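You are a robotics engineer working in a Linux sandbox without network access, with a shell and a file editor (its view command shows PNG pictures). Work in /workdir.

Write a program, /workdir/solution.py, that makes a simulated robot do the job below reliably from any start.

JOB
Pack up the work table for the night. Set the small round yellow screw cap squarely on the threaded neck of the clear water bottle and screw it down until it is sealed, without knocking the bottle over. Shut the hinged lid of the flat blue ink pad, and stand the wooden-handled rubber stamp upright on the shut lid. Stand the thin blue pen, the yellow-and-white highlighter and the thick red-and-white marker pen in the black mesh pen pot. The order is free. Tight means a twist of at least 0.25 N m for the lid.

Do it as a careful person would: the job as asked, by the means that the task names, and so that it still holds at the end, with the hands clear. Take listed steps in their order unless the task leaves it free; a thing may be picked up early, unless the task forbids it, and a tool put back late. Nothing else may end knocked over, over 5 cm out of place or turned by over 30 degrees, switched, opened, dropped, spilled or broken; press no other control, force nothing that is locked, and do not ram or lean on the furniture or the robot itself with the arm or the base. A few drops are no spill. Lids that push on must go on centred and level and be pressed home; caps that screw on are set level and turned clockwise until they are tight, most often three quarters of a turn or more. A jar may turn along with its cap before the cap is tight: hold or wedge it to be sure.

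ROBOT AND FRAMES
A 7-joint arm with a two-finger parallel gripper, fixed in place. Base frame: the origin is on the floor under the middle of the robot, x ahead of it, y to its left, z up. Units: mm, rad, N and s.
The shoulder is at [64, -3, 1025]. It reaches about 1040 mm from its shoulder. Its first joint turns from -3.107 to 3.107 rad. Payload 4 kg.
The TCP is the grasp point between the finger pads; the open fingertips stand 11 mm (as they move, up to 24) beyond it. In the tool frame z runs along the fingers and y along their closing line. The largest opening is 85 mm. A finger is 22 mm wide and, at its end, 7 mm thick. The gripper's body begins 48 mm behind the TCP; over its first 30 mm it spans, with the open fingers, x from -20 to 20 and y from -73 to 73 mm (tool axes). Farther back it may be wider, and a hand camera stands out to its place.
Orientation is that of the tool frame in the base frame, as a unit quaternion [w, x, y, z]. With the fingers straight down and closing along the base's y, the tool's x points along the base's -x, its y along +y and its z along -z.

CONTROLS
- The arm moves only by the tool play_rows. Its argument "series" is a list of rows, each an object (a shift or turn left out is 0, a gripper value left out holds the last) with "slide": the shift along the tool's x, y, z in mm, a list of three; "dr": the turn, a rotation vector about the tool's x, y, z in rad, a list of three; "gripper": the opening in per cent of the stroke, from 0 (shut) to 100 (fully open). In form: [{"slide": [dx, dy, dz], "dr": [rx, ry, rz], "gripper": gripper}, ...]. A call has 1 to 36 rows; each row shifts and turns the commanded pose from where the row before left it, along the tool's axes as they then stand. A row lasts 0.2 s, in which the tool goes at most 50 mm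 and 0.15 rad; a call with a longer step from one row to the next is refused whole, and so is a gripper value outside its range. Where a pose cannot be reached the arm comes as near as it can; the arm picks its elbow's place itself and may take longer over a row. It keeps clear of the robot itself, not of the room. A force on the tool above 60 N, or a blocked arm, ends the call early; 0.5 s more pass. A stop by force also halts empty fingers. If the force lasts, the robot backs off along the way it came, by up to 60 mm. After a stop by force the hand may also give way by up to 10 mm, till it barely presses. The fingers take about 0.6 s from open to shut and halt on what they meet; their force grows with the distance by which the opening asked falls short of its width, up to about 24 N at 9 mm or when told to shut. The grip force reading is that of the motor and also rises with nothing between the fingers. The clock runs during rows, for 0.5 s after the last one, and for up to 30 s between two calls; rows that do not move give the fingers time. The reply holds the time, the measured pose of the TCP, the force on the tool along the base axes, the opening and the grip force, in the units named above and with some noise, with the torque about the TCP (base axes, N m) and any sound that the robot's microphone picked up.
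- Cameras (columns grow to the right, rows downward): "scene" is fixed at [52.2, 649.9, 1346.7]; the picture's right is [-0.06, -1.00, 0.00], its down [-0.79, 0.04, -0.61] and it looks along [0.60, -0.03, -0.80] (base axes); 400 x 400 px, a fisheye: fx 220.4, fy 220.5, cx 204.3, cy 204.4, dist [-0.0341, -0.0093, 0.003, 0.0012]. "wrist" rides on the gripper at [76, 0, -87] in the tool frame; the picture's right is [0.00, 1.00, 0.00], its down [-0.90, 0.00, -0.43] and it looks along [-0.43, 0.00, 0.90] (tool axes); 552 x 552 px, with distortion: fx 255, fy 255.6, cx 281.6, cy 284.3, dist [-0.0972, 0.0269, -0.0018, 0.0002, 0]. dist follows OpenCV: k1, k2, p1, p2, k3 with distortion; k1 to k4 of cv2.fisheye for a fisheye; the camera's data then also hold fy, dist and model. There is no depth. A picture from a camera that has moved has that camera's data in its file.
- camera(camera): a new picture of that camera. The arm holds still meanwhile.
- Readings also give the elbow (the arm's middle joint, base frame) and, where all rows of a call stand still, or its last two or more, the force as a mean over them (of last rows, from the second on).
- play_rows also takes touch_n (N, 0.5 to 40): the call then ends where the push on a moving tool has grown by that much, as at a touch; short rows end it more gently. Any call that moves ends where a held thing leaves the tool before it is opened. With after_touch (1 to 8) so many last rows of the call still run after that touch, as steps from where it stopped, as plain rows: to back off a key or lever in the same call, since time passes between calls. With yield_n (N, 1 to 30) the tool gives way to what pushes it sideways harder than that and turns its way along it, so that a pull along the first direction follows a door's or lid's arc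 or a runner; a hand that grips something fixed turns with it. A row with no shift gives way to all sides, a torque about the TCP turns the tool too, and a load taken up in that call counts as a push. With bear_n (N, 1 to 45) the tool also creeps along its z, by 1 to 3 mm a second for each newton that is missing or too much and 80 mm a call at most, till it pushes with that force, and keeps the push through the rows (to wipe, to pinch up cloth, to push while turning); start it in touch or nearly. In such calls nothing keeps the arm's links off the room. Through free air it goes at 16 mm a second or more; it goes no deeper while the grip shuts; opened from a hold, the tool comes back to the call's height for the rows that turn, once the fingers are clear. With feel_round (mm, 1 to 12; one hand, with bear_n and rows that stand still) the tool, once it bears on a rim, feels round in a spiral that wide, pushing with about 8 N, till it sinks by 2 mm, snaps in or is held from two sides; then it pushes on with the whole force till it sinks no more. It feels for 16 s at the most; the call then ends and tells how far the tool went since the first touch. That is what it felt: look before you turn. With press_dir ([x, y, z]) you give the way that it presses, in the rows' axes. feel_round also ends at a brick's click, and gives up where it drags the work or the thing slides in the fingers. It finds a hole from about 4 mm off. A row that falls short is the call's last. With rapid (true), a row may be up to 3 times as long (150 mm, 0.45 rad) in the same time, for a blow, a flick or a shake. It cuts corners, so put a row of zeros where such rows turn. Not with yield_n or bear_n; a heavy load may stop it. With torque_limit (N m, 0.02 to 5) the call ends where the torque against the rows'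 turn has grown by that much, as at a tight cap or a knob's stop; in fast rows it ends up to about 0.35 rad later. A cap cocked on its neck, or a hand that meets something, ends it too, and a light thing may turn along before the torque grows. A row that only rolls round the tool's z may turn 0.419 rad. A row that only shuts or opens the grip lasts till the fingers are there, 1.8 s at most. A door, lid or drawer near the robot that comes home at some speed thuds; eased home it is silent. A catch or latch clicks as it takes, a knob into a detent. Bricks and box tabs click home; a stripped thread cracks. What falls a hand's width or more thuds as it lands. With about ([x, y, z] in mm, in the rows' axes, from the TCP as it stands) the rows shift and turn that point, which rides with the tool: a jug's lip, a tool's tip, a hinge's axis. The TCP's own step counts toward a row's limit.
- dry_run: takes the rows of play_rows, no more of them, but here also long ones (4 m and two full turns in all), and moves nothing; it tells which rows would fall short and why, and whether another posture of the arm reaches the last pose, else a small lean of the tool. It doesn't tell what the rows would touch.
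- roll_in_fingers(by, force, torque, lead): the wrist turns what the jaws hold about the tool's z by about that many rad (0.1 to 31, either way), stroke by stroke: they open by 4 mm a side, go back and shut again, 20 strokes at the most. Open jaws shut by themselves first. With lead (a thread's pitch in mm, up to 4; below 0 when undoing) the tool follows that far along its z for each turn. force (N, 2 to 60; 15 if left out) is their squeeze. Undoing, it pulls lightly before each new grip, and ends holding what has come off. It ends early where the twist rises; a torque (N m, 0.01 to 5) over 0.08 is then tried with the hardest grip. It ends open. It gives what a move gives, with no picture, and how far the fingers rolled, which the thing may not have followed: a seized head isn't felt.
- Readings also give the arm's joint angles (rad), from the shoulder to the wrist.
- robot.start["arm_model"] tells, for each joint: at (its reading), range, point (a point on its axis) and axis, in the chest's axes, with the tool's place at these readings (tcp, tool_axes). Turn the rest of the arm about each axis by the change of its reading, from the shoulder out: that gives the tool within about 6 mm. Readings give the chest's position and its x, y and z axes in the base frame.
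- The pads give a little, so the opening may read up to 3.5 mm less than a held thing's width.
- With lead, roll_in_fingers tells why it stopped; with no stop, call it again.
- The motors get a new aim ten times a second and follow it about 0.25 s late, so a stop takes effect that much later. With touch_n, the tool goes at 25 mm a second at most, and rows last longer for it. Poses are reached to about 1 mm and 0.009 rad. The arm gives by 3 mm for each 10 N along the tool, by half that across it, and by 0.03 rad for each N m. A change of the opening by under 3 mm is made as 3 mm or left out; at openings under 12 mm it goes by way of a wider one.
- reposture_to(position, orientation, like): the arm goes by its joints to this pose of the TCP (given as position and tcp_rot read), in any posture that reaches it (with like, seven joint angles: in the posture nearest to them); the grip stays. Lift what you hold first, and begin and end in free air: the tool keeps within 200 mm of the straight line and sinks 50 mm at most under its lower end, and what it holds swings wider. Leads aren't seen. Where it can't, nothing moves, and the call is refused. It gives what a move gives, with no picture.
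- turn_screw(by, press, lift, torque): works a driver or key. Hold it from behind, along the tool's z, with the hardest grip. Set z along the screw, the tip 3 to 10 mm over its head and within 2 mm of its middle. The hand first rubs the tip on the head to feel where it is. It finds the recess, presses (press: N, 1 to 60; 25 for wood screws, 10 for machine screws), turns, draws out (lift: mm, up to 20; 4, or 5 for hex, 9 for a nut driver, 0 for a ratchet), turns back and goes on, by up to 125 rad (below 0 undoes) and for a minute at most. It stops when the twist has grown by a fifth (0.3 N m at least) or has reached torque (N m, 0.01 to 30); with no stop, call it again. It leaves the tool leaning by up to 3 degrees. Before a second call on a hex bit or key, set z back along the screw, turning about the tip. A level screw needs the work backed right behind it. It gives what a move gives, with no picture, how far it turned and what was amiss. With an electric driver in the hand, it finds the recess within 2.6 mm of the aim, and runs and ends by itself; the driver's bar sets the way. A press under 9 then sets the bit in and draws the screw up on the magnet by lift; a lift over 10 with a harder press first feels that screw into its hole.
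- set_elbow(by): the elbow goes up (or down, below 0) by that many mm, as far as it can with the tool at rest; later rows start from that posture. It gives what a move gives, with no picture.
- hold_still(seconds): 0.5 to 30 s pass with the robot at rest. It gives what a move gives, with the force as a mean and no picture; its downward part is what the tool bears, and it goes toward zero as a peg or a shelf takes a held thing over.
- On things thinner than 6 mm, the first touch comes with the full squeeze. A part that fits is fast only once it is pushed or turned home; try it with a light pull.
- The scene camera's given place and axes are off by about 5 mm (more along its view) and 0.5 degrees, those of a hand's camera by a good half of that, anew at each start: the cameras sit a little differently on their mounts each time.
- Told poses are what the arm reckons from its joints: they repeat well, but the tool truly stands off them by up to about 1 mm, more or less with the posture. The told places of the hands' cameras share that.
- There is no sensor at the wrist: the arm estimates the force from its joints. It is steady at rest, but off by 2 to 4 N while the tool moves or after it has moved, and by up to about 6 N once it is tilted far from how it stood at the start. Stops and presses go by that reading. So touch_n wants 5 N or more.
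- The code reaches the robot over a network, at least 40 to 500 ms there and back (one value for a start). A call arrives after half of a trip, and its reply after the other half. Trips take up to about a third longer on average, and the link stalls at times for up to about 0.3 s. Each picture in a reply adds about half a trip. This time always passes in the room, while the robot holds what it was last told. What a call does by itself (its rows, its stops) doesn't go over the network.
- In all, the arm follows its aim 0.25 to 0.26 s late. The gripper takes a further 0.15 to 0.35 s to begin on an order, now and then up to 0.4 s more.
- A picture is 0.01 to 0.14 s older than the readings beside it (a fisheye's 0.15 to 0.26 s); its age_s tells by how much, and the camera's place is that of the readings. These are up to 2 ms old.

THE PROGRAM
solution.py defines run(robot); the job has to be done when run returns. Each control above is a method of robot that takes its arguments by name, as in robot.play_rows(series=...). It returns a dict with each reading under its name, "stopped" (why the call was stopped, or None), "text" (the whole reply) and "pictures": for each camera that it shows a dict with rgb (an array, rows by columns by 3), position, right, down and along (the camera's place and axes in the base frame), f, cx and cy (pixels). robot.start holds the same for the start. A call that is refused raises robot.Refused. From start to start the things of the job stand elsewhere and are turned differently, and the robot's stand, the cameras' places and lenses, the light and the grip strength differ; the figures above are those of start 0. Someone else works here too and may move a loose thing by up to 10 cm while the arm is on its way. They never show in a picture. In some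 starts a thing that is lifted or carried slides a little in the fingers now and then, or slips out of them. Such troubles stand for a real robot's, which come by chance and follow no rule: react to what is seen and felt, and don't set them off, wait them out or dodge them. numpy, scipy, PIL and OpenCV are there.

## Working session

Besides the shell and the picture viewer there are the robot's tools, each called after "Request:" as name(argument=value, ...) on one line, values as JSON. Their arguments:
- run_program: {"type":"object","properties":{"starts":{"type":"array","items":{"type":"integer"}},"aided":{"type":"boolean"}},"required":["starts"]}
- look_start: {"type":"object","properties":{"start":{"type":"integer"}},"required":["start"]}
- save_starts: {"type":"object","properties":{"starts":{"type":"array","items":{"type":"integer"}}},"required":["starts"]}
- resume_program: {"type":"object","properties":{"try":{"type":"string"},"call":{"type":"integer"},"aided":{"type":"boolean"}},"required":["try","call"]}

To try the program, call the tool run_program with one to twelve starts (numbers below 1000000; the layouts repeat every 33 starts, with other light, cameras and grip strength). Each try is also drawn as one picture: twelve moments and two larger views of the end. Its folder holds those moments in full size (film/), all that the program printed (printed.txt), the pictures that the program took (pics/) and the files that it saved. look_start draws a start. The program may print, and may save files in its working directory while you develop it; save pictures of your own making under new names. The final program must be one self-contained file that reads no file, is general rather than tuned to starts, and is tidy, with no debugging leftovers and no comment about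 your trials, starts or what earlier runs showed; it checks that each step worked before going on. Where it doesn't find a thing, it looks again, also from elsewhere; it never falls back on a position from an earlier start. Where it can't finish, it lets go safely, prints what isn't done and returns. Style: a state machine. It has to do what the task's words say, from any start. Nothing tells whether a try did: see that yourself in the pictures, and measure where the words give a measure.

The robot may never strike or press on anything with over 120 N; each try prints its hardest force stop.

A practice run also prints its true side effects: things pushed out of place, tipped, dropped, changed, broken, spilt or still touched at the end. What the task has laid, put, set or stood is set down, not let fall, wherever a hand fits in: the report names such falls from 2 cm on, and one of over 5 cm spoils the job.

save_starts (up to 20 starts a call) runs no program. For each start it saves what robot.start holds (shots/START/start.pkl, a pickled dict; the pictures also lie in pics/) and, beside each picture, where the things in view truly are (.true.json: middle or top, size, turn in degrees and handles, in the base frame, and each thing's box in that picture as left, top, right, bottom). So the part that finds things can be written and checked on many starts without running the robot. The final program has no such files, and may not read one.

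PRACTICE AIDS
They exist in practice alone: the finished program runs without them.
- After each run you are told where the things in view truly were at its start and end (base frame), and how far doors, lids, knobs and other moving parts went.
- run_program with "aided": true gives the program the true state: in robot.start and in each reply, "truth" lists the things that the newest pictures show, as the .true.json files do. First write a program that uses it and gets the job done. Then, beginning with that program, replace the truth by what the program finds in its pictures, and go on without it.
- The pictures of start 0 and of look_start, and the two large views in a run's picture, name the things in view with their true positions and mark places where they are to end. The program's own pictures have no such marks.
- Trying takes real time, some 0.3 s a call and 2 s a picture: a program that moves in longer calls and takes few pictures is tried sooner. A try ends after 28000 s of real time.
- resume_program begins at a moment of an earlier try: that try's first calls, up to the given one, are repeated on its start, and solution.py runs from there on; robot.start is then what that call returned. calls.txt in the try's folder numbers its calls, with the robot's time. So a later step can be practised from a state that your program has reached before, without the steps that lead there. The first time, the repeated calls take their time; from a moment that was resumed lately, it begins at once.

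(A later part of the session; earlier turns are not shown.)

```bash
cd /workdir && cat src/00_head* src/10_geometry* src/20_arm* src/30_planner*
```

```text
"""Pack up the work table: cap on the bottle, stamp on the shut ink pad, pens in the pot.

The hand camera is calibrated against the table top, and each thing is found by fitting its
shape to the colours in the pictures. A state machine then works through the job: it looks
again just before every grasp and every set-down, and checks each step before it goes on.
Units are mm, rad and N, in the base frame unless a name says otherwise.
"""
import itertools
import math
from dataclasses import dataclass, replace

import cv2
import numpy as np
from scipy.ndimage import distance_transform_edt
from scipy.optimize import least_squares, minimize
from scipy.spatial.transform import Rotation

UP = np.array([0.0, 0.0, 1.0])


class Trouble(Exception):
    """A step did not work; the state machine decides what comes next."""


# ---------------------------------------------------------------------------- geometry

def turn(vector):
    return Rotation.from_rotvec(vector).as_matrix()


def turn_between(first, second):
    """The rotation vector, in base axes, that takes one orientation to another."""
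    return Rotation.from_matrix(second @ np.swapaxes(first, -1, -2)).as_rotvec()


def level(heading):
    """The level unit vector with this heading."""
    return np.array([math.cos(heading), math.sin(heading), 0.0])


def at_height(place, z):
    return np.array([place[0], place[1], z], float)


def apart(first, second):
    """The level distance between two places."""
    return math.hypot(first[0] - second[0], first[1] - second[1])


def wrapped(angle):
    return (angle + math.pi) % (2 * math.pi) - math.pi


def bearing(place):
    return math.atan2(place[1], place[0])


def aimed(heading, tilt=0.0):
    """Fingers down, the camera on the side of heading, the tips leaning that way by tilt."""
    upright = np.column_stack([level(heading), level(heading - math.pi / 2), -UP])
    return upright @ turn([0.0, tilt, 0.0])


@dataclass(frozen=True)
class Pose:
    p: np.ndarray
    R: np.ndarray

    @staticmethod
    def putting(tool_point, place, R):
        """The pose with orientation R that brings a point of the tool to a place."""
        return Pose(np.asarray(place, float) - R @ np.asarray(tool_point, float), R)

    def to_base(self, points):
        return np.asarray(points, float) @ self.R.T + self.p

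    def to_tool(self, points):
        return (np.asarray(points, float) - self.p) @ self.R

    def carrying(self, inner):
        """Where something is that has the pose inner in these axes."""
        return Pose(self.to_base(inner.p), self.R @ inner.R)

    def seeing(self, other):
        """Another pose, in these axes."""
        return Pose(self.to_tool(other.p), self.R.T @ other.R)

    def shifted(self, by):
        return Pose(self.p + by, self.R)

    def raised(self, by):
        return self.shifted(by * UP)

    def backed(self, by):
        return self.shifted(-by * self.R[:, 2])

    def swung(self, vector, about):
        rotation = turn(vector)
        return Pose(about + rotation @ (self.p - about), rotation @ self.R)

    def towards(self, other, share):
        return Pose(self.p + share * (other.p - self.p),
                    turn(share * turn_between(self.R, other.R)) @ self.R)

    def off(self, other):
        """The distance and the angle to another pose."""
        return np.linalg.norm(other.p - self.p), np.linalg.norm(turn_between(self.R, other.R))


# ---------------------------------------------------------------------------- the arm

STROKE = 85.0
EMPTY = 4.0
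FINGER_HALF_WIDTH = 11.0
PALM = np.array([0.0, 0.0, -48.0])
PALM_HALF_WIDTH = 20.0
HAND_CAMERA = np.array([76.0, 0.0, -87.0])
JOINT_STIFFNESS = np.array([8.6, 8.6, 11.0, 11.0, 15.0, 15.0, 15.0]) * 1e5   # N mm for each rad
HAND_GIVE, HAND_BEND = np.array([0.15, 0.15, 0.3]), 3e-5                    # mm for each N, rad for each N mm
GREATEST_LAG = 31.5                                                         # beyond this, an arm at rest is "blocked"


def fingertip(width):
    """How far the fingertips stand beyond the TCP: they move on an arc as they close."""
    return 11.0 + 0.935 * (math.sqrt(57.15 ** 2 - (width / 2 - 4.9) ** 2) - 43.04)


def lowest_tip(pose, width):
    """The height of the lowest corner of the fingertips."""
    return pose.to_base([(side * FINGER_HALF_WIDTH, 0.0, fingertip(width)) for side in (-1, 1)])[:, 2].min()


class Kinematics:
    """Forward and inverse kinematics from the robot's own description, for many postures at once."""

    def __init__(self, start):
        model = start["arm_model"]
        chest, origin = np.array(start["chest axes"]).T, np.array(start["chest position"])
        self.axes = np.array(model["axis"]) @ chest.T
        self.axes /= np.linalg.norm(self.axes, axis=1)[:, None]
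        self.points = np.array(model["point"]) @ chest.T + origin
        self.readings = np.array(model["at"])
        self.limits = np.array(model["range"])
        self.tcp = chest @ model["tcp"] + origin
        self.tool = chest @ np.array(model["tool_axes"]).T
        tcp, tool, joints, _ = (part[0] for part in self.forward(np.zeros((1, 7))))
        self.straight_tool = tool
        self.shoulder = at_height(joints[0], joints[1, 2])
        self.upper_arm, self.forearm, self.hand = np.diff([*joints[[1, 3, 5], 2], tcp[2]])

    def forward(self, q):
        """The TCP, the tool's axes, and each joint's place and axis."""
        R, shift = np.tile(np.eye(3), (len(q), 1, 1)), np.zeros((len(q), 3))
        joints, axes = [], []
        for i, (axis, point) in enumerate(zip(self.axes, self.points)):
            joints.append(R @ point + shift)
            axes.append(R @ axis)
            R = R @ turn(np.outer(q[:, i] - self.readings[i], axis))
            shift = joints[-1] - R @ point
        return R @ self.tcp + shift, R @ self.tool, np.stack(joints, 1), np.stack(axes, 1)

    def pose(self, q):
        tcp, tool, _, _ = self.forward(q[None])
        return Pose(tcp[0], tool[0])

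    def give(self, q, point):
        """How far the TCP shifts and turns for each newton that pushes a point of the tool up."""
        tcp, tool, joints, axes = (part[0] for part in self.forward(q[None]))
        place = tcp + tool @ point
        bends = np.sum(axes * np.cross(place - joints, UP), axis=1) / JOINT_STIFFNESS
        return (bends @ np.cross(axes, tcp - joints) + tool @ (HAND_GIVE * tool[2]),
                bends @ axes + HAND_BEND * np.cross(place - tcp, UP))

    def solve(self, p, R, q, steps, keep_elbow=False):
        """The postures nearest to q that reach the poses, and whether they do so with room to spare."""
        for step in range(steps + 1):
            tcp, tool, joints, axes = self.forward(q)
            error = np.hstack([(p - tcp) / 300.0, turn_between(tool, R)])
            if step == steps:
                break
            J = np.concatenate([np.cross(axes, tcp[:, None] - joints) / 300.0, axes], 2)
            if keep_elbow:
                J[:, 2] = 0.0
            gram = np.swapaxes(J, 1, 2) @ J + 3e-4 * np.eye(6)
            change = (J @ np.linalg.solve(gram, error[..., None]))[..., 0]
            q = q + change * np.minimum(1.0, 0.4 / (np.abs(change).max(1) + 1e-9))[:, None]
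        within = ((q > self.limits[:, 0] + 0.1) & (q < self.limits[:, 1] - 0.1)).all(1)
        return q, within & (q[:, 3] > 0.3) & (np.abs(error).max(1) < 0.004)

    def postures(self, p, R, swivel):
        """Postures for the poses with the elbow up and the wrist bent forward; swivel sets the elbow aside."""
        wrist = p - self.hand * R[:, :, 2] - self.shoulder
        a, b = self.upper_arm, self.forearm
        span = np.clip(np.linalg.norm(wrist, axis=1), a - b + 1.0, a + b - 1.0)
        q = np.zeros((len(p), 7))
        q[:, 2] = swivel
        q[:, 3] = np.arccos((span ** 2 - a ** 2 - b ** 2) / (2 * a * b))
        ahead, rise = b * np.sin(q[:, 3]) * np.cos(swivel), a + b * np.cos(q[:, 3])
        aside = -b * np.sin(q[:, 3]) * np.sin(swivel)
        outward = np.sqrt(np.maximum(wrist[:, 0] ** 2 + wrist[:, 1] ** 2 - aside ** 2, 1.0))
        q[:, 0] = np.arctan2(wrist[:, 1], wrist[:, 0]) - np.arctan2(aside, outward)
        q[:, 1] = np.arctan2(outward, wrist[:, 2]) - np.arctan2(ahead, rise)
        forearm = self.forward(q)[1] @ self.straight_tool.T
        M = np.swapaxes(forearm, 1, 2) @ R @ self.straight_tool.T
        q[:, 4] = -np.arctan2(M[:, 1, 2], M[:, 0, 2])
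        q[:, 5] = np.arccos(np.clip(M[:, 2, 2], -1.0, 1.0))
        q[:, 6] = -np.arctan2(M[:, 2, 1], -M[:, 2, 0])
        return self.solve(p, R, q, 6, keep_elbow=True)


class Arm:
    """The robot's controls in terms of poses. It keeps the readings and the pose last commanded."""

    def __init__(self, robot):
        self.robot = robot
        self.carrying = False
        self.clicked = False
        self.read(robot.start)
        self.aim = self.pose
        self.opening = self.width

    def read(self, reply):
        w, x, y, z = reply["tcp_rot"]
        self.pose = Pose(np.array(reply["position"]), Rotation.from_quat([x, y, z, w]).as_matrix())
        self.q = np.array(reply["joint angles"])
        self.force = np.array(reply.get("mean force", reply["ft_force"]))
        self.torque = np.array(reply["torque"])
        self.width = reply["width"]
        self.stopped = reply["stopped"]
        self.clicked |= "heard: click" in reply["text"]
        note(self, reply)  #DEV
        if self.stopped:
            self.aim = self.pose
        if self.carrying and (self.width < EMPTY or "left the tool" in (self.stopped or "")):
            self.carrying = False
            raise Trouble("it slipped out of the fingers")

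    def twist(self, point):
        """The torque on the hand about the upright line through a point of it, in N m."""
        return (self.torque - np.cross(self.pose.R @ point, self.force) / 1000.0)[2]

    def play(self, poses, **options):
        """Play one row for each pose; tell whether the call was stopped on the way."""
        for first in range(0, len(poses), 36):
            rows = []
            for pose in poses[first:first + 36]:
                rows.append({"slide": self.aim.to_tool(pose.p).tolist(),
                             "dr": (turn_between(self.aim.R, pose.R) @ self.aim.R).tolist()})
                self.aim = pose
            self.read(self.robot.play_rows(series=rows, **options))
            if self.stopped:
                return True
        return False

    def steps_to(self, goal, step):
        distance, angle = self.aim.off(goal)
        count = max(1, math.ceil(distance / step), math.ceil(angle / 0.1))
        return [self.aim.towards(goal, (i + 1) / count) for i in range(count)]

    def check_arrival(self):
        distance, angle = self.pose.off(self.aim)
        if self.stopped or distance > 5.0 or angle > 0.04:
            say("off", distance, angle, self.pose.p - self.aim.p, turn_between(self.aim.R, self.pose.R), self.q, self.force)  #DEV
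            self.aim = self.pose
            raise Trouble("the hand did not get where it was sent")

    def move(self, goal, step=25.0):
        """Go in a straight line through free air."""
        self.play(self.steps_to(goal, step))
        self.check_arrival()

    def move_exactly(self, goal, step=25.0, within=0.7):
        self.move(goal, step)
        for _ in range(3):
            if self.pose.off(goal)[0] < within:
                break
            self.aim = self.aim.towards(self.pose, 0.6)
            self.move(goal)

    def withdraw(self, by, step=12.0):
        """Leave a contact by this shift, and take the commanded pose from the readings again."""
        goal = self.aim.shifted(by)
        for _ in range(3):
            if not self.play(self.steps_to(goal, step) + [goal]):
                break
        self.aim = self.pose

    def feel_to(self, goal, force=6.0, step=3.0):
        """Go gently towards goal; tell whether something was touched on the way."""
        return self.play(self.steps_to(goal, step), touch_n=force)

    def bear(self, force, poses):
        """Go through the poses while pushing straight down."""
        return self.play(poses, bear_n=force, press_dir=(-UP @ self.aim.R).tolist())

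    def open_to(self, opening):
        if abs(opening - self.opening) > 0.5:
            self.opening, self.carrying = opening, False
            self.read(self.robot.play_rows(series=[{"gripper": 100.0 * opening / STROKE}] * 2))

    def shut(self):
        self.open_to(0.0)

    def rest(self, seconds=0.5):
        self.read(self.robot.hold_still(seconds=seconds))

    def take_posture(self, q, pose):
        """Go by the joints to the posture q, which has this pose; tell whether the arm took it."""
        x, y, z, w = Rotation.from_matrix(pose.R).as_quat().tolist()
        try:
            reply = self.robot.reposture_to(position=pose.p.tolist(), orientation=[w, x, y, z], like=q.tolist())
        except self.robot.Refused:
            say("refused", self.q, q, pose.p, str(sys.exc_info()[1])[:200])  #DEV
            return False
        self.aim = pose
        self.read(reply)
        self.check_arrival()
        if np.abs(self.q - q).max() > 0.3: say("other posture", self.q, q)  #DEV
        return np.abs(self.q - q).max() < 0.3


# ---------------------------------------------------------------------------- keeping clear

CLUTTER_HEIGHT = 35.0
UNSEEN_HEIGHT = 320.0
POSSIBLE_SHIFT = 100.0
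SWIVELS = (0.0, -0.7, 0.7)
NO_LOAD = np.zeros((0, 4))


def finger_balls(width):
    """Balls (x, y, z, radius in tool axes) that cover the fingers and their links."""
    tip, half = fingertip(width), width / 2
    one = [(-6, half + 4, tip - 5, 5.5), (6, half + 4, tip - 5, 5.5), (0, half + 5, tip - 18, 11),
           (0, half + 12, tip - 38, 15), (0, half / 2 + 33, -45, 18), (0, 52, -68, 20)]
    return np.array([(x, side * y, z, r) for x, y, z, r in one for side in (-1, 1)])


BODY_BALLS = np.array([(0, 0, -72, 26), (0, 0, -105, 44), (0, 0, -145, 58), (0, 0, -190, 52),
                       (0, 0, -235, 48), (0, 0, -275, 48), (0, 0, -310, 52), (52, 0, -100, 18),
                       (80, -22, -98, 20), (80, 0, -98, 20), (80, 22, -98, 20)], float)


@dataclass
class Plan:
    """A way of doing a step: the poses to go through in straight lines, and the posture to begin in."""
    poses: list
    cost: float = 0.0
    detail: object = None
    posture: np.ndarray = None
    room: float = 0.0


class Planner:
    """Chooses postures and joint-space routes that keep the arm off the things on the table."""

    def __init__(self, kinematics, table):
        self.kinematics = kinematics
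        self.table = table
        self.fence = 820.0
        self.random = np.random.default_rng(0)

    def balls(self, q, width, load):
        """The balls of the fingers and their load, then those of the hand's body and the forearm."""
        tcp, tool, joints, _ = self.kinematics.forward(q)
        hand = np.vstack([finger_balls(width), load, BODY_BALLS])
        centres = tcp[:, None] + hand[:, :3] @ np.swapaxes(tool, 1, 2)
        shares = np.array([0.2, 0.4, 0.6, 0.8, 1.0])[:, None]
        forearm = joints[:, None, 5] + shares * (joints[:, None, 3] - joints[:, None, 5])
        return np.hstack([centres, forearm]), np.r_[hand[:, 3], [50.0] * 5], len(hand) - len(BODY_BALLS)

    def room(self, q, width, load, posts, travelling=False):
        """The least gap, in each posture, to the upright cylinders in posts (x, y, radius, top).

        Low clutter counts too; the fingers may come down among it, except while travelling.
        Towards the fence, behind all of the job's things, there may be tall clutter.
        """
        centres, radii, fingers = self.balls(q, width, load)
        gaps = centres[..., 2] - radii - self.table - CLUTTER_HEIGHT
        if not travelling:
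            gaps[:, :fingers] = np.inf
        gaps[:, fingers:] += 0.0 if travelling else 10.0
        gaps = np.minimum(gaps, np.maximum((self.fence - centres[..., 0] - radii) / 3.0,
                                           centres[..., 2] - radii - self.table - UNSEEN_HEIGHT))
        for x, y, radius, top in posts:
            beside = np.hypot(centres[..., 0] - x, centres[..., 1] - y) - radius
            above = centres[..., 2] - top
            outside = np.hypot(np.maximum(beside, 0.0), np.maximum(above, 0.0))
            gaps = np.minimum(gaps, outside + np.minimum(np.maximum(beside, above), 0.0) - radii)
        return gaps.min(1)

    def rank(self, plans, width, posts, load=NO_LOAD, q_now=None, least_room=4.0):
        """The plans that can be carried out, with their postures, the best first."""
        if not plans:
            return []
        swivel = np.tile(SWIVELS, len(plans))
        which = np.repeat(np.arange(len(plans)), len(SWIVELS))
        length = max(len(plan.poses) for plan in plans)
        paths = [plan.poses + plan.poses[-1:] * (length - len(plan.poses)) for plan in plans]
        p = np.array([[pose.p for pose in path] for path in paths])
        R = np.array([[pose.R for pose in path] for path in paths])
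        first, good = self.kinematics.postures(p[which, 0], R[which, 0], swivel)
        q, room, strain = first, np.full(len(first), np.inf), np.zeros(len(first))
        for i in range(length):
            which, first, q, room, strain = (part[good] for part in (which, first, q, room, strain))
            if not len(q):
                return []
            q, good = self.kinematics.solve(p[which, i], R[which, i], q, 4)
            room = np.minimum(room, self.room(q, width, load, posts))
            good &= (room > least_room) & (q[:, 5] > 0.3)
            near_limit = np.maximum(np.abs(q) - self.kinematics.limits[:, 1] + 0.45, 0.0).sum(1)
            near_singular = np.maximum(0.6 - q[:, [3, 5]], 0.0).sum(1)
            strain = np.maximum(strain, 3.0 * near_limit + 2.0 * near_singular)
        cost = strain + 0.5 * np.abs(first[:, 2]) + 4.0 * np.exp(-room / 15.0)
        if q_now is not None:
            cost += 0.25 * np.abs(first - q_now).max(1)
        ranked = [replace(plans[which[i]], cost=plans[which[i]].cost + cost[i], posture=first[i], room=room[i])
                  for i in np.flatnonzero(good)]
        return sorted(ranked, key=lambda plan: plan.cost)

    def lifted(self, q, by):
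        """A posture like q with the hand higher, drawn in as far as the arm's reach demands."""
        pose = self.kinematics.pose(q)
        inward = np.outer(np.arange(0.0, 201.0, 40.0), -level(bearing(pose.p)))
        count = len(inward)
        found, good = self.kinematics.solve(pose.p + by * UP + inward, np.tile(pose.R, (count, 1, 1)),
                                            np.tile(q, (count, 1)), 12, keep_elbow=True)
        good &= self.regular(found)
        return found[np.argmax(good)] if good.any() else None

    @staticmethod
    def regular(q):
        """Whether the elbow and the wrist are bent enough for the arm to find each posture."""
        return (q[:, 3] > 0.45) & (q[:, 5] > 0.5)

    @staticmethod
    def between(first, second, step=0.03):
        return np.linspace(first, second, 2 + int(np.abs(second - first).max() / step))

    def route_cost(self, stops, width, load, posts, margin):
        """Time on the way, plus a price for passing low where a thing may have been moved to."""
        q = np.vstack([self.between(a, b) for a, b in zip(stops, stops[1:])])
        posts = [post for post in posts if post[3] > self.table + CLUTTER_HEIGHT]
        room = self.room(q, width, load, posts, travelling=True)
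        walked = np.r_[0.0, np.cumsum(np.abs(np.diff(q, axis=0)).max(1))]
        wanted = np.minimum(margin, np.minimum(room[0] - 3.0 + 40.0 * walked,
                                               room[-1] - 3.0 + 40.0 * (walked[-1] - walked)))
        if (room < wanted).any():
            return np.inf
        widened = [(x, y, radius + POSSIBLE_SHIFT, top) for x, y, radius, top in posts]
        exposed = np.clip(1.0 - self.room(q, width, load, widened, travelling=True) / 15.0, 0.0, 4.0)
        path = np.linalg.norm(np.diff(self.kinematics.forward(q)[0], axis=0), axis=1)
        return walked[-1] + 0.15 * len(stops) + 0.004 * (exposed[1:] * path).sum()

    def route(self, start, goal, width, load, posts, direct=True):
        """The postures to stop at on a free way from start to goal, each a short hop from the last; or None."""
        rises = [[[]] + [[q] for q in (self.lifted(end, by) for by in (90.0, 180.0, 270.0)) if q is not None]
                 for end in (start, goal)]
        ways = [[start, *up, *down, goal] for up, down in itertools.product(*rises) if direct]
        for margin in (30.0, 30.0, 20.0, 12.0):
            costs = [self.route_cost(stops, width, load, posts, margin) for stops in ways]
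            if min(costs, default=np.inf) < np.inf:
                stops = ways[int(np.argmin(costs))]
                return [q for a, b in zip(stops, stops[1:]) for q in self.hops(a, b)]
            ways = [[start, *rises[0][self.random.integers(len(rises[0]))], self.detour(start, goal),
                     *rises[1][self.random.integers(len(rises[1]))], goal] for _ in range(40)]
        return None

    def detour(self, start, goal):
        """A random posture between two others, with the arm drawn up."""
        q = start + self.random.uniform(0.2, 0.8) * (goal - start) + self.random.normal(0.0, 0.2, 7)
        q[1], q[3] = self.random.uniform(-0.1, 0.4), self.random.uniform(0.9, 1.7)
        q[5] = max(q[5], 0.7)
        return np.clip(q, self.kinematics.limits[:, 0] + 0.15, self.kinematics.limits[:, 1] - 0.15)

    def hops(self, start, goal):
        """Split a joint move until the TCP stays near a straight line in each part, as the arm requires."""
        path = self.kinematics.forward(self.between(start, goal, 0.1))[0]
        bulge = np.linalg.norm(path - np.linspace(path[0], path[-1], len(path)), axis=1).max()
        if bulge < 120.0 and path[:, 2].min() > min(path[0, 2], path[-1, 2]) - 25.0:
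            return [goal]
        middles = start + np.outer((0.5, 0.4, 0.6, 0.3, 0.7, 0.2, 0.8), goal - start)
        middle = middles[np.argmax(self.regular(middles))]
        return self.hops(start, middle) + self.hops(middle, goal)
```

```bash
cd /workdir && cat src/40_camera* src/50_things* src/60_finding*
```

```text
# ---------------------------------------------------------------------------- the hand camera

def box(x, y, z):
    """The corners of a box, given its range along each axis."""
    return np.array(list(itertools.product(x, y, z)), float)


def fill_outline(canvas, pixels, value):
    """Fill the convex outline of some points, placed to a sixteenth of a pixel."""
    outline = cv2.convexHull(np.rint(np.clip(pixels, -4000, 4000) * 16).astype(np.int32))
    cv2.fillConvexPoly(canvas, outline, value, cv2.LINE_8, 4)


def sample(picture, pixels):
    """The values of a picture at these pixels; zero outside it."""
    u, v = (pixels[..., i].astype(np.float32).reshape(-1, pixels.shape[-2]) for i in (0, 1))
    return cv2.remap(picture, u, v, cv2.INTER_LINEAR).reshape(pixels.shape[:-1] + picture.shape[2:])


def hand_outline(width):
    """Convex pieces, in tool axes, that cover what the camera sees of its own hand."""
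    tip, half = fingertip(width), width / 2
    pad = box((-12.0, 12.0), (half - 1.0, half + 9.0), (tip - 40.0, tip + 1.5))
    link = np.vstack([box((-15.0, 15.0), (half + 3.0, half + 20.0), (tip - 36.0,)),
                      box((-20.0, 20.0), (half / 2 + 5.0, 76.0), (-52.0, -62.0))])
    knuckle = np.vstack([box((-21.0, 21.0), (half + 2.0, half + 14.0), (tip - 38.0,)),
                         box((-21.0, 21.0), (2.0, 40.0), (-70.0,))])
    body = np.vstack([box((-21.0, 21.0), (-42.0, 42.0), (-47.0,)), box((-40.0, 42.0), (-76.0, 76.0), (-88.0,))])
    return [body] + [piece * (1, side, 1) for piece in (pad, link, knuckle) for side in (-1, 1)]


class View:
    """A picture of the hand camera with its lens and its place."""

    def __init__(self, picture, tool, width):
        self.rgb = np.asarray(picture["rgb"])
        self.size = self.rgb.shape[:2]
        self.tool = tool
        self.told = self.camera = Pose(np.array(picture["position"], float),
                                       Rotation.from_matrix(np.column_stack(
                                           [picture[axis] for axis in ("right", "down", "along")])).as_matrix())
        self.focal = np.array([picture["f"], picture.get("fy", picture["f"])])
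        self.centre = np.array([picture["cx"], picture["cy"]])
        self.dist = np.array(picture.get("dist", np.zeros(5)), float)
        self.free = np.ones(self.size, np.uint8)
        self.evidence = []
        self.hide([tool.to_base(piece) for piece in hand_outline(width)])
        self.evidence = colour_evidence(self)

    def hide(self, pieces):
        """Leave out the part of the picture that these convex pieces cover."""
        hidden = np.zeros(self.size, np.uint8)
        for piece in pieces:
            fill_outline(hidden, self.project(piece), 1)
        self.free = self.free & (1 - cv2.dilate(hidden, np.ones((5, 5), np.uint8)))
        self.evidence = [layer * self.free for layer in self.evidence]

    def set_mount(self, mount):
        """Correct the told place by the mount's error: a turn and a shift in the camera's axes."""
        self.camera = Pose(self.told.to_base(mount[3:]), self.told.R @ turn(mount[:3]))

    def project(self, points):
        local = self.camera.to_tool(points)
        depth = np.maximum(local[..., 2], 0.5 * np.hypot(local[..., 0], local[..., 1]) + 1e-6)
        x, y = local[..., 0] / depth, local[..., 1] / depth
        k1, k2, p1, p2, k3 = self.dist
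        r2 = x * x + y * y
        scale = 1.0 + r2 * (k1 + r2 * (k2 + r2 * k3)) + 2.0 * (p1 * y + p2 * x)
        return np.stack([x * scale + p2 * r2, y * scale + p1 * r2], -1) * self.focal + self.centre

    def sights(self, pixels):
        """The directions of pixels, in the camera's axes."""
        plain = ((pixels - self.centre) / self.focal).reshape(-1, 1, 2).astype(float)
        flat = cv2.undistortPointsIter(plain, np.eye(3), self.dist, None, None, (cv2.TERM_CRITERIA_COUNT, 12, 0))
        return np.concatenate([flat, np.ones((len(flat), 1, 1))], 2).reshape(pixels.shape[:-1] + (3,))

    def meet_level(self, sights, z):
        """Where lines of sight come down to the height z."""
        rays = sights @ self.camera.R.T
        return self.camera.p + rays * ((z - self.camera.p[2]) / np.minimum(rays[..., 2:], -0.05))

    def pixel_grid(self, step):
        rows, columns = np.mgrid[0:self.size[0]:step, 0:self.size[1]:step]
        return np.dstack([columns, rows]).astype(float)

    def texture(self, fine, coarse):
        """The picture's detail between two scales, at an even contrast."""
        grey = np.log(self.rgb.astype(np.float32).sum(2) + 30.0)
        detail = cv2.GaussianBlur(grey, (0, 0), fine) - cv2.GaussianBlur(grey, (0, 0), coarse)
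        return detail / np.sqrt(cv2.GaussianBlur(detail ** 2, (0, 0), 2.0 * coarse) + 1e-4)


def sweep_for_table(views):
    """The height at which the pictures agree best with each other."""
    textures = [view.texture(3.0, 10.0) * view.free for view in views]
    grid = views[0].pixel_grid(6)
    sights = views[0].sights(grid)
    heights = min(view.camera.p[2] for view in views) - np.arange(250.0, 750.0, 6.0)
    agreement = np.zeros(len(heights))
    for first, second in itertools.combinations(range(len(views)), 2):
        own = sample(textures[first], grid)
        for i, z in enumerate(heights):
            other = sample(textures[second], views[second].project(views[first].meet_level(sights, z)))
            agreement[i] += (own * other).sum()
    return heights[np.argmax(agreement)]


def match_table(first, second, table):
    """The lines of sight from two views to the same spots on the table top."""
    grid = first.pixel_grid(1)
    into_second = second.project(first.meet_level(first.sights(grid), table))
    shared = cv2.erode(first.free & sample(second.free, into_second), np.ones((21, 21), np.uint8), borderValue=0)
    own, other = (np.clip(128.0 + 45.0 * texture, 0, 255).astype(np.uint8) for texture in
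                  (first.texture(1.0, 5.0), sample(second.texture(1.0, 5.0), into_second)))
    spots = cv2.goodFeaturesToTrack(own, 400, 0.02, 10, mask=shared, blockSize=9)
    if spots is None:
        return np.zeros((2, 0, 3))
    found, _, error = cv2.calcOpticalFlowPyrLK(own, other, spots, None, winSize=(21, 21), maxLevel=2)
    back = cv2.calcOpticalFlowPyrLK(other, own, found, None, winSize=(21, 21), maxLevel=2)[0]
    good = (np.linalg.norm(back - spots, axis=2)[:, 0] < 0.3) & (error[:, 0] < 30.0)
    if not good.any():
        return np.zeros((2, 0, 3))
    there = second.project(first.meet_level(first.sights(found[good, 0]), table))
    return first.sights(spots[good, 0]), second.sights(there)


def calibrate(views):
    """The mount's error and the table's height that make the pictures of the table top agree."""
    spread = np.array([0.005, 0.005, 0.005, 2.5, 2.5, 2.5])
    best = np.r_[np.zeros(6), sweep_for_table(views)]
    for tolerance in (0.01, 0.003, 0.002):
        matches = [(first, second, *match_table(first, second, best[6]))
                   for first, second in itertools.combinations(views, 2)]

        def misfit(guess):
            for view in views:
                view.set_mount(guess[:6] * spread)
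            gaps = np.concatenate([(first.meet_level(a, guess[6]) - second.meet_level(b, guess[6]))[:, :2]
                                   / (first.camera.p[2] - guess[6]) for first, second, a, b in matches])
            return np.r_[np.arctan(gaps / tolerance).ravel(), guess[:6]]

        best = least_squares(misfit, best).x
    agreeing = np.sum(np.abs(misfit(best)) < 0.6) // 2
    say("calib", agreeing, best[:3] * spread[:3] * 57.3, best[3:6] * spread[3:], best[6])  #DEV
    if agreeing < 150:
        raise Trouble("the pictures of the table do not agree")
    return best[:6] * spread, best[6]


# ---------------------------------------------------------------------------- the things

def turned(*profile):
    """A convex round body about z, from (height, radius) pairs."""
    angles = np.linspace(0.0, 2 * math.pi, 20, endpoint=False)
    return np.array([(radius * math.cos(a), radius * math.sin(a), z) for z, radius in profile for a in angles])


def hoop(inner, outer, bottom, top):
    """A ring about z, as convex pieces."""
    corners = np.stack([turned((z, radius)) for radius in (inner, outer) for z in (bottom, top)], 1)
    return list(np.hstack([corners, np.roll(corners, 1, 0)]))


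@dataclass(frozen=True, eq=False)
class Thing:
    """A thing in one of the forms in which it can rest. Its origin is in the part that is searched for."""
    name: str
    pieces: list        # (colour, convex piece) pairs that pictures are compared with
    bulk: np.ndarray    # (x, y, z, radius): balls that cover a loose thing, or else tops of upright cylinders
    rest: float         # the height of its origin over what it rests on
    radius: float       # half its largest extent
    sure: float         # the least agreement with the pictures that counts as finding it
    width: float = 0.0  # its width between the fingers, if it is a loose thing
    headings: int = 1   # in how many headings it is searched for
    pitch: float = 0.0  # how far it is turned from upright

    def at(self, pose):
        return [(colour, pose.to_base(piece)) for colour, piece in self.pieces]

    def posts_at(self, pose):
        """Upright cylinders (x, y, radius, top) that the hand keeps off."""
        centres, radii = pose.to_base(self.bulk[:, :3]), self.bulk[:, 3]
        return list(np.column_stack([centres[:, :2], radii, centres[:, 2] + radii * (self.width > 0.0)]))


def upright(name, rest, pieces, bulk, **more):
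    """A thing whose pieces and bulk are given from its foot up."""
    return Thing(name, [(colour, piece - rest * UP) for colour, piece in pieces],
                 np.array(bulk, float) - (0.0, 0.0, rest, 0.0), rest, **more)


def lying_pen(name, length, radius, sure, *bands):
    along = np.linspace(radius - length / 2, length / 2 - radius, 8)
    return Thing(name, [(colour, turned((start, radius), (end, radius))) for colour, start, end in bands],
                 np.array([(0.0, 0.0, z, radius + 1.0) for z in along]), radius, length / 2, sure,
                 width=2 * radius, headings=36, pitch=-math.pi / 2)


CAP_SEAT, SEALED_TOP = 207.0, 217.0
POT_INSIDE, POT_FLOOR, POT_RIM, PEN_TOPS = 36.0, 7.0, 98.0, 150.0
PAD_HEIGHT = 15.5
HINGE, LID_REACH, LID_THICKNESS = np.array([0.0, 36.0, 0.0]), 72.0, 6.5

CAP = upright("cap", 6.5, [("yellow", turned((0.0, 16.0), (11.5, 16.0), (13.0, 14.5)))],
              [(x, y, 6.5, 8.0) for x in (-7, 7) for y in (-7, 7)], radius=16.0, sure=0.8, width=32.0)
OPEN_CAP = replace(CAP, pitch=-math.pi)
CAP_ON_EDGE = replace(CAP, pitch=-math.pi / 2, rest=16.0, headings=18)

BOTTLE = upright("bottle", 199.0, [("yellow", piece) for piece in hoop(14.0, 16.3, 196.7, 201.7)],
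                 [(0, 0, 170, 33), (0, 0, 190, 25), (0, 0, 220, 17)], radius=33.0, sure=0.3)
CAPPED_BOTTLE = upright("bottle", 212.0, [("yellow", turned((196.7, 16.3), (201.7, 16.3))),
                                          ("yellow", turned((205.0, 16.0), (216.5, 16.0), (218.0, 14.5)))],
                        [(0, 0, 170, 33), (0, 0, 190, 25), (0, 0, 220, 17)], radius=33.0, sure=0.7)

POT = upright("pen pot", 5.0, [("black", piece) for piece in [turned((0.0, 39.0), (POT_FLOOR, 39.0)),
                                                             *hoop(POT_INSIDE, 40.5, POT_RIM - 5.0, POT_RIM)]],
              [(0, 0, POT_RIM, 41)], radius=41.0, sure=0.48)

STAMP = upright("stamp", 62.0, [("maroon", turned((20.0, 6.5), (40.0, 6.5))),
                                ("maroon", turned((38.0, 6.5), (52.0, 11.5), (63.0, 13.6), (70.0, 12.0), (75.0, 6.0)))],
                [(0, 0, 62, 14), (0, 0, 38, 10), *((x, y, 11, 14) for x in (-15, 15) for y in (-15, 15))],
                radius=37.0, sure=0.6, width=28.0)
LYING_STAMP = replace(STAMP, pitch=-math.pi / 2, rest=13.6, radius=45.0, headings=24)

PAD_BULK = [(x, y, PAD_HEIGHT, 23) for x in (-38, 0, 38) for y in (-19, 19)]
SHUT_PAD = upright("ink pad", 9.0, [("black", box((-55.0, 55.0), (-36.0, 36.0), (0.0, PAD_HEIGHT)))],
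                   PAD_BULK, radius=66.0, sure=0.6, headings=36)
STAMPED_PAD = replace(SHUT_PAD, sure=0.38)
PAD = upright("ink pad", 9.0, [("black", box((-55.0, 55.0), (-36.0, 36.0), (0.0, 8.0))),
                               ("blue", box((-50.3, 50.3), (-31.0, 31.0), (10.0,)))],
              PAD_BULK + [(x, 52, 82, 20) for x in (-42, -14, 14, 42)], radius=66.0, sure=0.55, headings=36)

MARKER = lying_pen("marker pen", 134.0, 9.0, 0.5, ("red", -67.0, -51.0), ("white", -51.0, 13.0), ("red", 13.0, 67.0))
HIGHLIGHTER = lying_pen("highlighter", 121.0, 8.5, 0.5,
                        ("yellow", -60.5, -45.0), ("white", -45.0, 11.0), ("yellow", 11.0, 60.5))
THIN_PEN = lying_pen("thin pen", 142.0, 5.0, 0.42, ("blue", -62.0, 22.0), ("black", 22.0, 54.0))
PENS = (MARKER, HIGHLIGHTER, THIN_PEN)

FORMS = {CAP: [CAP, CAP_ON_EDGE], STAMP: [STAMP, LYING_STAMP], PAD: [PAD, SHUT_PAD],
         BOTTLE: [BOTTLE, CAPPED_BOTTLE]}


def lid_pose(angle):
    """The axes of the pad's lid when it is open by angle: from the hinge, -y runs along it and z out of its back."""
    return Pose(HINGE, turn([-angle, 0.0, 0.0]))


@dataclass(frozen=True)
class Sighting:
    """How a thing rests, and how well its shape suits the pictures there."""
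    form: Thing
    x: float
    y: float
    support: float
    heading: float = 0.0
    pitch: float = 0.0
    lid: float = 0.0
    agreement: float = 0.0

    @property
    def pose(self):
        return Pose(np.array([self.x, self.y, self.support + self.form.rest]),
                    turn(self.heading * UP) @ turn([0.0, self.form.pitch + self.pitch, 0.0]))

    def pieces(self):
        pose = self.pose
        pieces = self.form.at(pose)
        if self.form is PAD:
            lid = box((-55.0, 55.0), (-LID_REACH, 0.0), (0.0, LID_THICKNESS))
            pieces.append(("black", pose.carrying(lid_pose(self.lid)).to_base(lid)))
        return pieces


# ---------------------------------------------------------------------------- finding things

COLOURS = ("yellow", "red", "maroon", "blue", "black", "white")
MAP_STEP = 2.0


def colour_evidence(view):
    """For each colour, how surely each pixel shows it: from -1 to 1, and 0 where the hand hides it."""
    red, green, blue = np.moveaxis(np.log(view.rgb.astype(np.float32) + 8.0), 2, 0)
    warm, cool = red - green, blue - green
    tint = warm + 0.83 * cool
    wood = (warm > 0.2) & (np.abs(tint) < 0.1) & (view.free > 0)
    light = green - np.median(np.r_[green[wood], [math.log(135.0)] * 2000])
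    glare = np.clip((view.rgb[..., 0] - 240.0) / 12.0, 0.0, 1.0)
    tests = {"yellow": [(-tint - 0.13 - 0.09 * glare) / 0.07, (warm + 0.12) / 0.06, (light + 0.9) / 0.2],
             "red": [(tint - 0.5) / 0.2],
             "maroon": [(tint - 0.16) / 0.08, (0.8 - tint) / 0.15],
             "blue": [(cool - warm - 0.15) / 0.15],
             "black": [(-light - 0.18) / 0.12, (0.25 - warm) / 0.08, (0.3 + warm - cool) / 0.1],
             "white": [(light - 0.2) / 0.1, (cool + 0.18) / 0.08, (0.2 - warm) / 0.1]}
    return [(np.clip(np.min(tests[colour], 0), -1.0, 1.0) * view.free).astype(np.float32) for colour in COLOURS]


def paint(size, pieces, pixels, depths):
    """A map of which colour (counted from 1) each pixel should show; near pieces hide far ones."""
    canvas = np.zeros(size, np.uint8)
    for i in np.argsort(depths)[::-1]:
        fill_outline(canvas, pixels[i], COLOURS.index(pieces[i][0]) + 1)
    return canvas


class Window:
    """The part of a view round a thing, scaled to a handy size, to compare shapes with."""

    def __init__(self, view, pieces):
        self.view = view
        points = np.vstack([piece for _, piece in pieces])
        pixels = view.project(points)
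        per_mm = view.focal[0] / np.linalg.norm(points.mean(0) - view.camera.p)
        self.corner = pixels.min(0) - 14.0 * per_mm
        span = pixels.max(0) + 14.0 * per_mm - self.corner
        self.zoom = math.sqrt(20000.0 / span.prod())
        self.blur, self.rim = (1.0 + per_mm) * self.zoom, 5.0 * per_mm * self.zoom
        columns, rows = np.meshgrid(*(np.arange(length * self.zoom) for length in span))
        grid = np.dstack([columns, rows]) / self.zoom + self.corner
        self.free = sample(view.free, grid) > 0
        self.evidence = np.stack([np.zeros(self.free.shape)] + [sample(layer, grid) for layer in view.evidence])
        self.index = np.arange(self.free.size).reshape(self.free.shape)

    def paint(self, pieces):
        points = np.vstack([piece for _, piece in pieces])
        starts = np.cumsum([0] + [len(piece) for _, piece in pieces])
        pixels = np.split((self.view.project(points) - self.corner) * self.zoom, starts[1:-1])
        middles = np.add.reduceat(points, starts[:-1]) / np.diff(starts)[:, None]
        return paint(self.free.shape, pieces, pixels, np.linalg.norm(middles - self.view.camera.p, axis=1))

    def support(self, pieces):
        """The number of the picture's pixels that speak for this shape, less those against it."""
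        return self.evidence.take(self.paint(pieces) * np.int64(self.free.size) + self.index).sum() / self.zoom ** 2

    def in_sight(self, pieces):
        painted = self.paint(pieces) > 0
        return (painted & self.free).sum() / max(painted.sum(), 1)

    def agreement(self, pieces):
        """Near 1 where each part shows its colour and that colour ends at the outline."""
        painted = self.paint(pieces)
        layers = [layer for layer in np.unique(painted[self.free]) if layer]
        if not layers:
            return 0.0
        away, nearest = distance_transform_edt(painted == 0, return_indices=True)
        shown = (self.evidence.take(painted[tuple(nearest)] * np.int64(self.free.size) + self.index) + 1.0) / 2
        inside = [shown[(painted == layer) & self.free].mean() for layer in layers]
        around = shown[(away > self.blur) & (away < self.blur + self.rim) & self.free]
        return float(np.prod(inside) ** (1.0 / len(inside)) - around.sum() / max(len(around), 1))


def fit(views, shape, start, steps, least_in_sight=0.5, stiffness=0.0):
    """The numbers near start for which shape(numbers) suits the views best, and how well (0 to 1)."""
    start, steps = np.asarray(start, float), np.asarray(steps, float)
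    change = np.zeros(len(start))

    def cost(change):
        pieces = shape(start + change * steps)
        return stiffness * (change @ change) - sum(window.support(pieces) for window in windows)

    for size in (1.0, -0.3):
        pieces = shape(start + change * steps)
        windows = [window for window in (Window(view, pieces) for view in views)
                   if window.in_sight(pieces) > least_in_sight]
        if not windows:
            return start, 0.0
        simplex = change + np.vstack([np.zeros(len(start)), size * np.eye(len(start))])
        change = minimize(cost, change, method="Nelder-Mead",
                          options={"initial_simplex": simplex, "xatol": 0.06 * abs(size), "fatol": np.inf}).x
    best = start + change * steps
    agreements = sorted(window.agreement(shape(best)) for window in windows)
    return best, float(np.mean(agreements[len(agreements) // 2:]))


def template(form, heading):
    """Weights for each colour's map that pick out a thing as seen from straight above."""
    pieces = form.at(Sighting(form, 0.0, 0.0, 0.0, heading).pose)
    half = math.ceil((form.radius + 12.0) / MAP_STEP)
    painted = paint((2 * half + 1,) * 2, pieces, [piece[:, :2] / MAP_STEP + half for _, piece in pieces],
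                    [-piece[:, 2].max() for _, piece in pieces])
    around = cv2.dilate(painted, np.ones((9, 9), np.uint8)) > cv2.dilate(painted, np.ones((3, 3), np.uint8))
    around &= painted == 0
    layers = [layer for layer in np.unique(painted) if layer]
    return {layer - 1: ((painted == layer) / np.sum(painted == layer) - around / around.sum()) / len(layers)
            for layer in layers}


def likely_places(form, views, support, middle, reach, count=4):
    """Rough sightings within reach of middle, where the views, seen from above, look like the thing."""
    offsets = np.arange(-reach - form.radius, reach + form.radius, MAP_STEP)
    x, y = np.meshgrid(middle[0] + offsets, middle[1] + offsets)
    pixels = [view.project(np.dstack([x, y, np.full(x.shape, support + form.rest)])) for view in views]
    seen = sum(sample(view.free, at).astype(np.float32) for view, at in zip(views, pixels))
    maps = {layer: sum(sample(view.evidence[layer] + view.free, at) for view, at in zip(views, pixels)) / (seen + 0.5)
            for layer in template(form, 0.0)}
    headings = np.linspace(0.0, 2 * math.pi, form.headings, endpoint=False)
    scores = np.stack([sum(cv2.filter2D(maps[layer], -1, weights) for layer, weights in template(form, heading).items())
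                       for heading in headings])
    best, places = np.where(np.hypot(x - middle[0], y - middle[1]) < reach, scores.max(0), 0.0), []
    while len(places) < count and best.max() > 0.12:
        i = np.unravel_index(np.argmax(best), best.shape)
        places.append(Sighting(form, x[i], y[i], support, headings[np.argmax(scores[:, i[0], i[1]])]))
        best[np.hypot(x - x[i], y - y[i]) < 25.0] = 0.0
    if form is PAD:
        return [replace(place, heading=place.heading + flip, lid=1.8) for place in places for flip in (0.0, math.pi)]
    return places


def side_up(cap, views):
    """Which way up a flat cap lies: its open side is a dark hollow within a bright rim."""
    rings = [at_height(cap.pose.p, cap.support) + turned((2 * CAP.rest, radius)) for radius in (7.0, 10.5, 14.3)]
    for view in sorted(views, key=lambda view: np.linalg.norm(view.camera.p - cap.pose.p)):
        pixels = view.project(np.stack(rings))
        if sample(view.free, pixels).mean() > 0.8:
            inner, outer, rim = np.median(sample(view.rgb[..., 1], pixels), axis=1)
            return OPEN_CAP if (inner + outer) / 2 < 0.92 * rim else CAP
    return cap.form


def refine(rough, views, fallen=False, least_in_sight=0.5):
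    """Fit a sighting to the views. A fallen thing may also lie on something else, or lean on it."""
    form = rough.form
    steps = {"x": 4.0, "y": 4.0}
    if form.headings > 1:
        steps["heading"] = 0.08
    if form is PAD:
        steps["lid"] = 0.25
    if fallen:
        steps["support"] = 5.0
        if form in (*PENS, LYING_STAMP):
            steps["pitch"] = 0.15

    def sighting(numbers):
        return replace(rough, **dict(zip(steps, numbers)))

    best, agreement = fit(views, lambda numbers: sighting(numbers).pieces(),
                          [getattr(rough, name) for name in steps], list(steps.values()), least_in_sight)
    seen = replace(sighting(best), agreement=agreement)
    return replace(seen, form=side_up(seen, views)) if form in (CAP, OPEN_CAP) else seen


def backing(sighting, views):
    """How many pixels in all the views speak for a sighting, less those against it."""
    return max(sum(Window(view, sighting.pieces()).support(sighting.pieces()) for view in views), 0.0)


def search(forms, views, support, middle, reach, fallen=False):
    """Sightings of a thing in any of these forms within reach of middle, the best first."""
    found = [refine(rough, views, fallen) for form in forms
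             for rough in likely_places(form, views, support, middle, reach)]
    return sorted(found, key=lambda sighting: -sighting.agreement)
```

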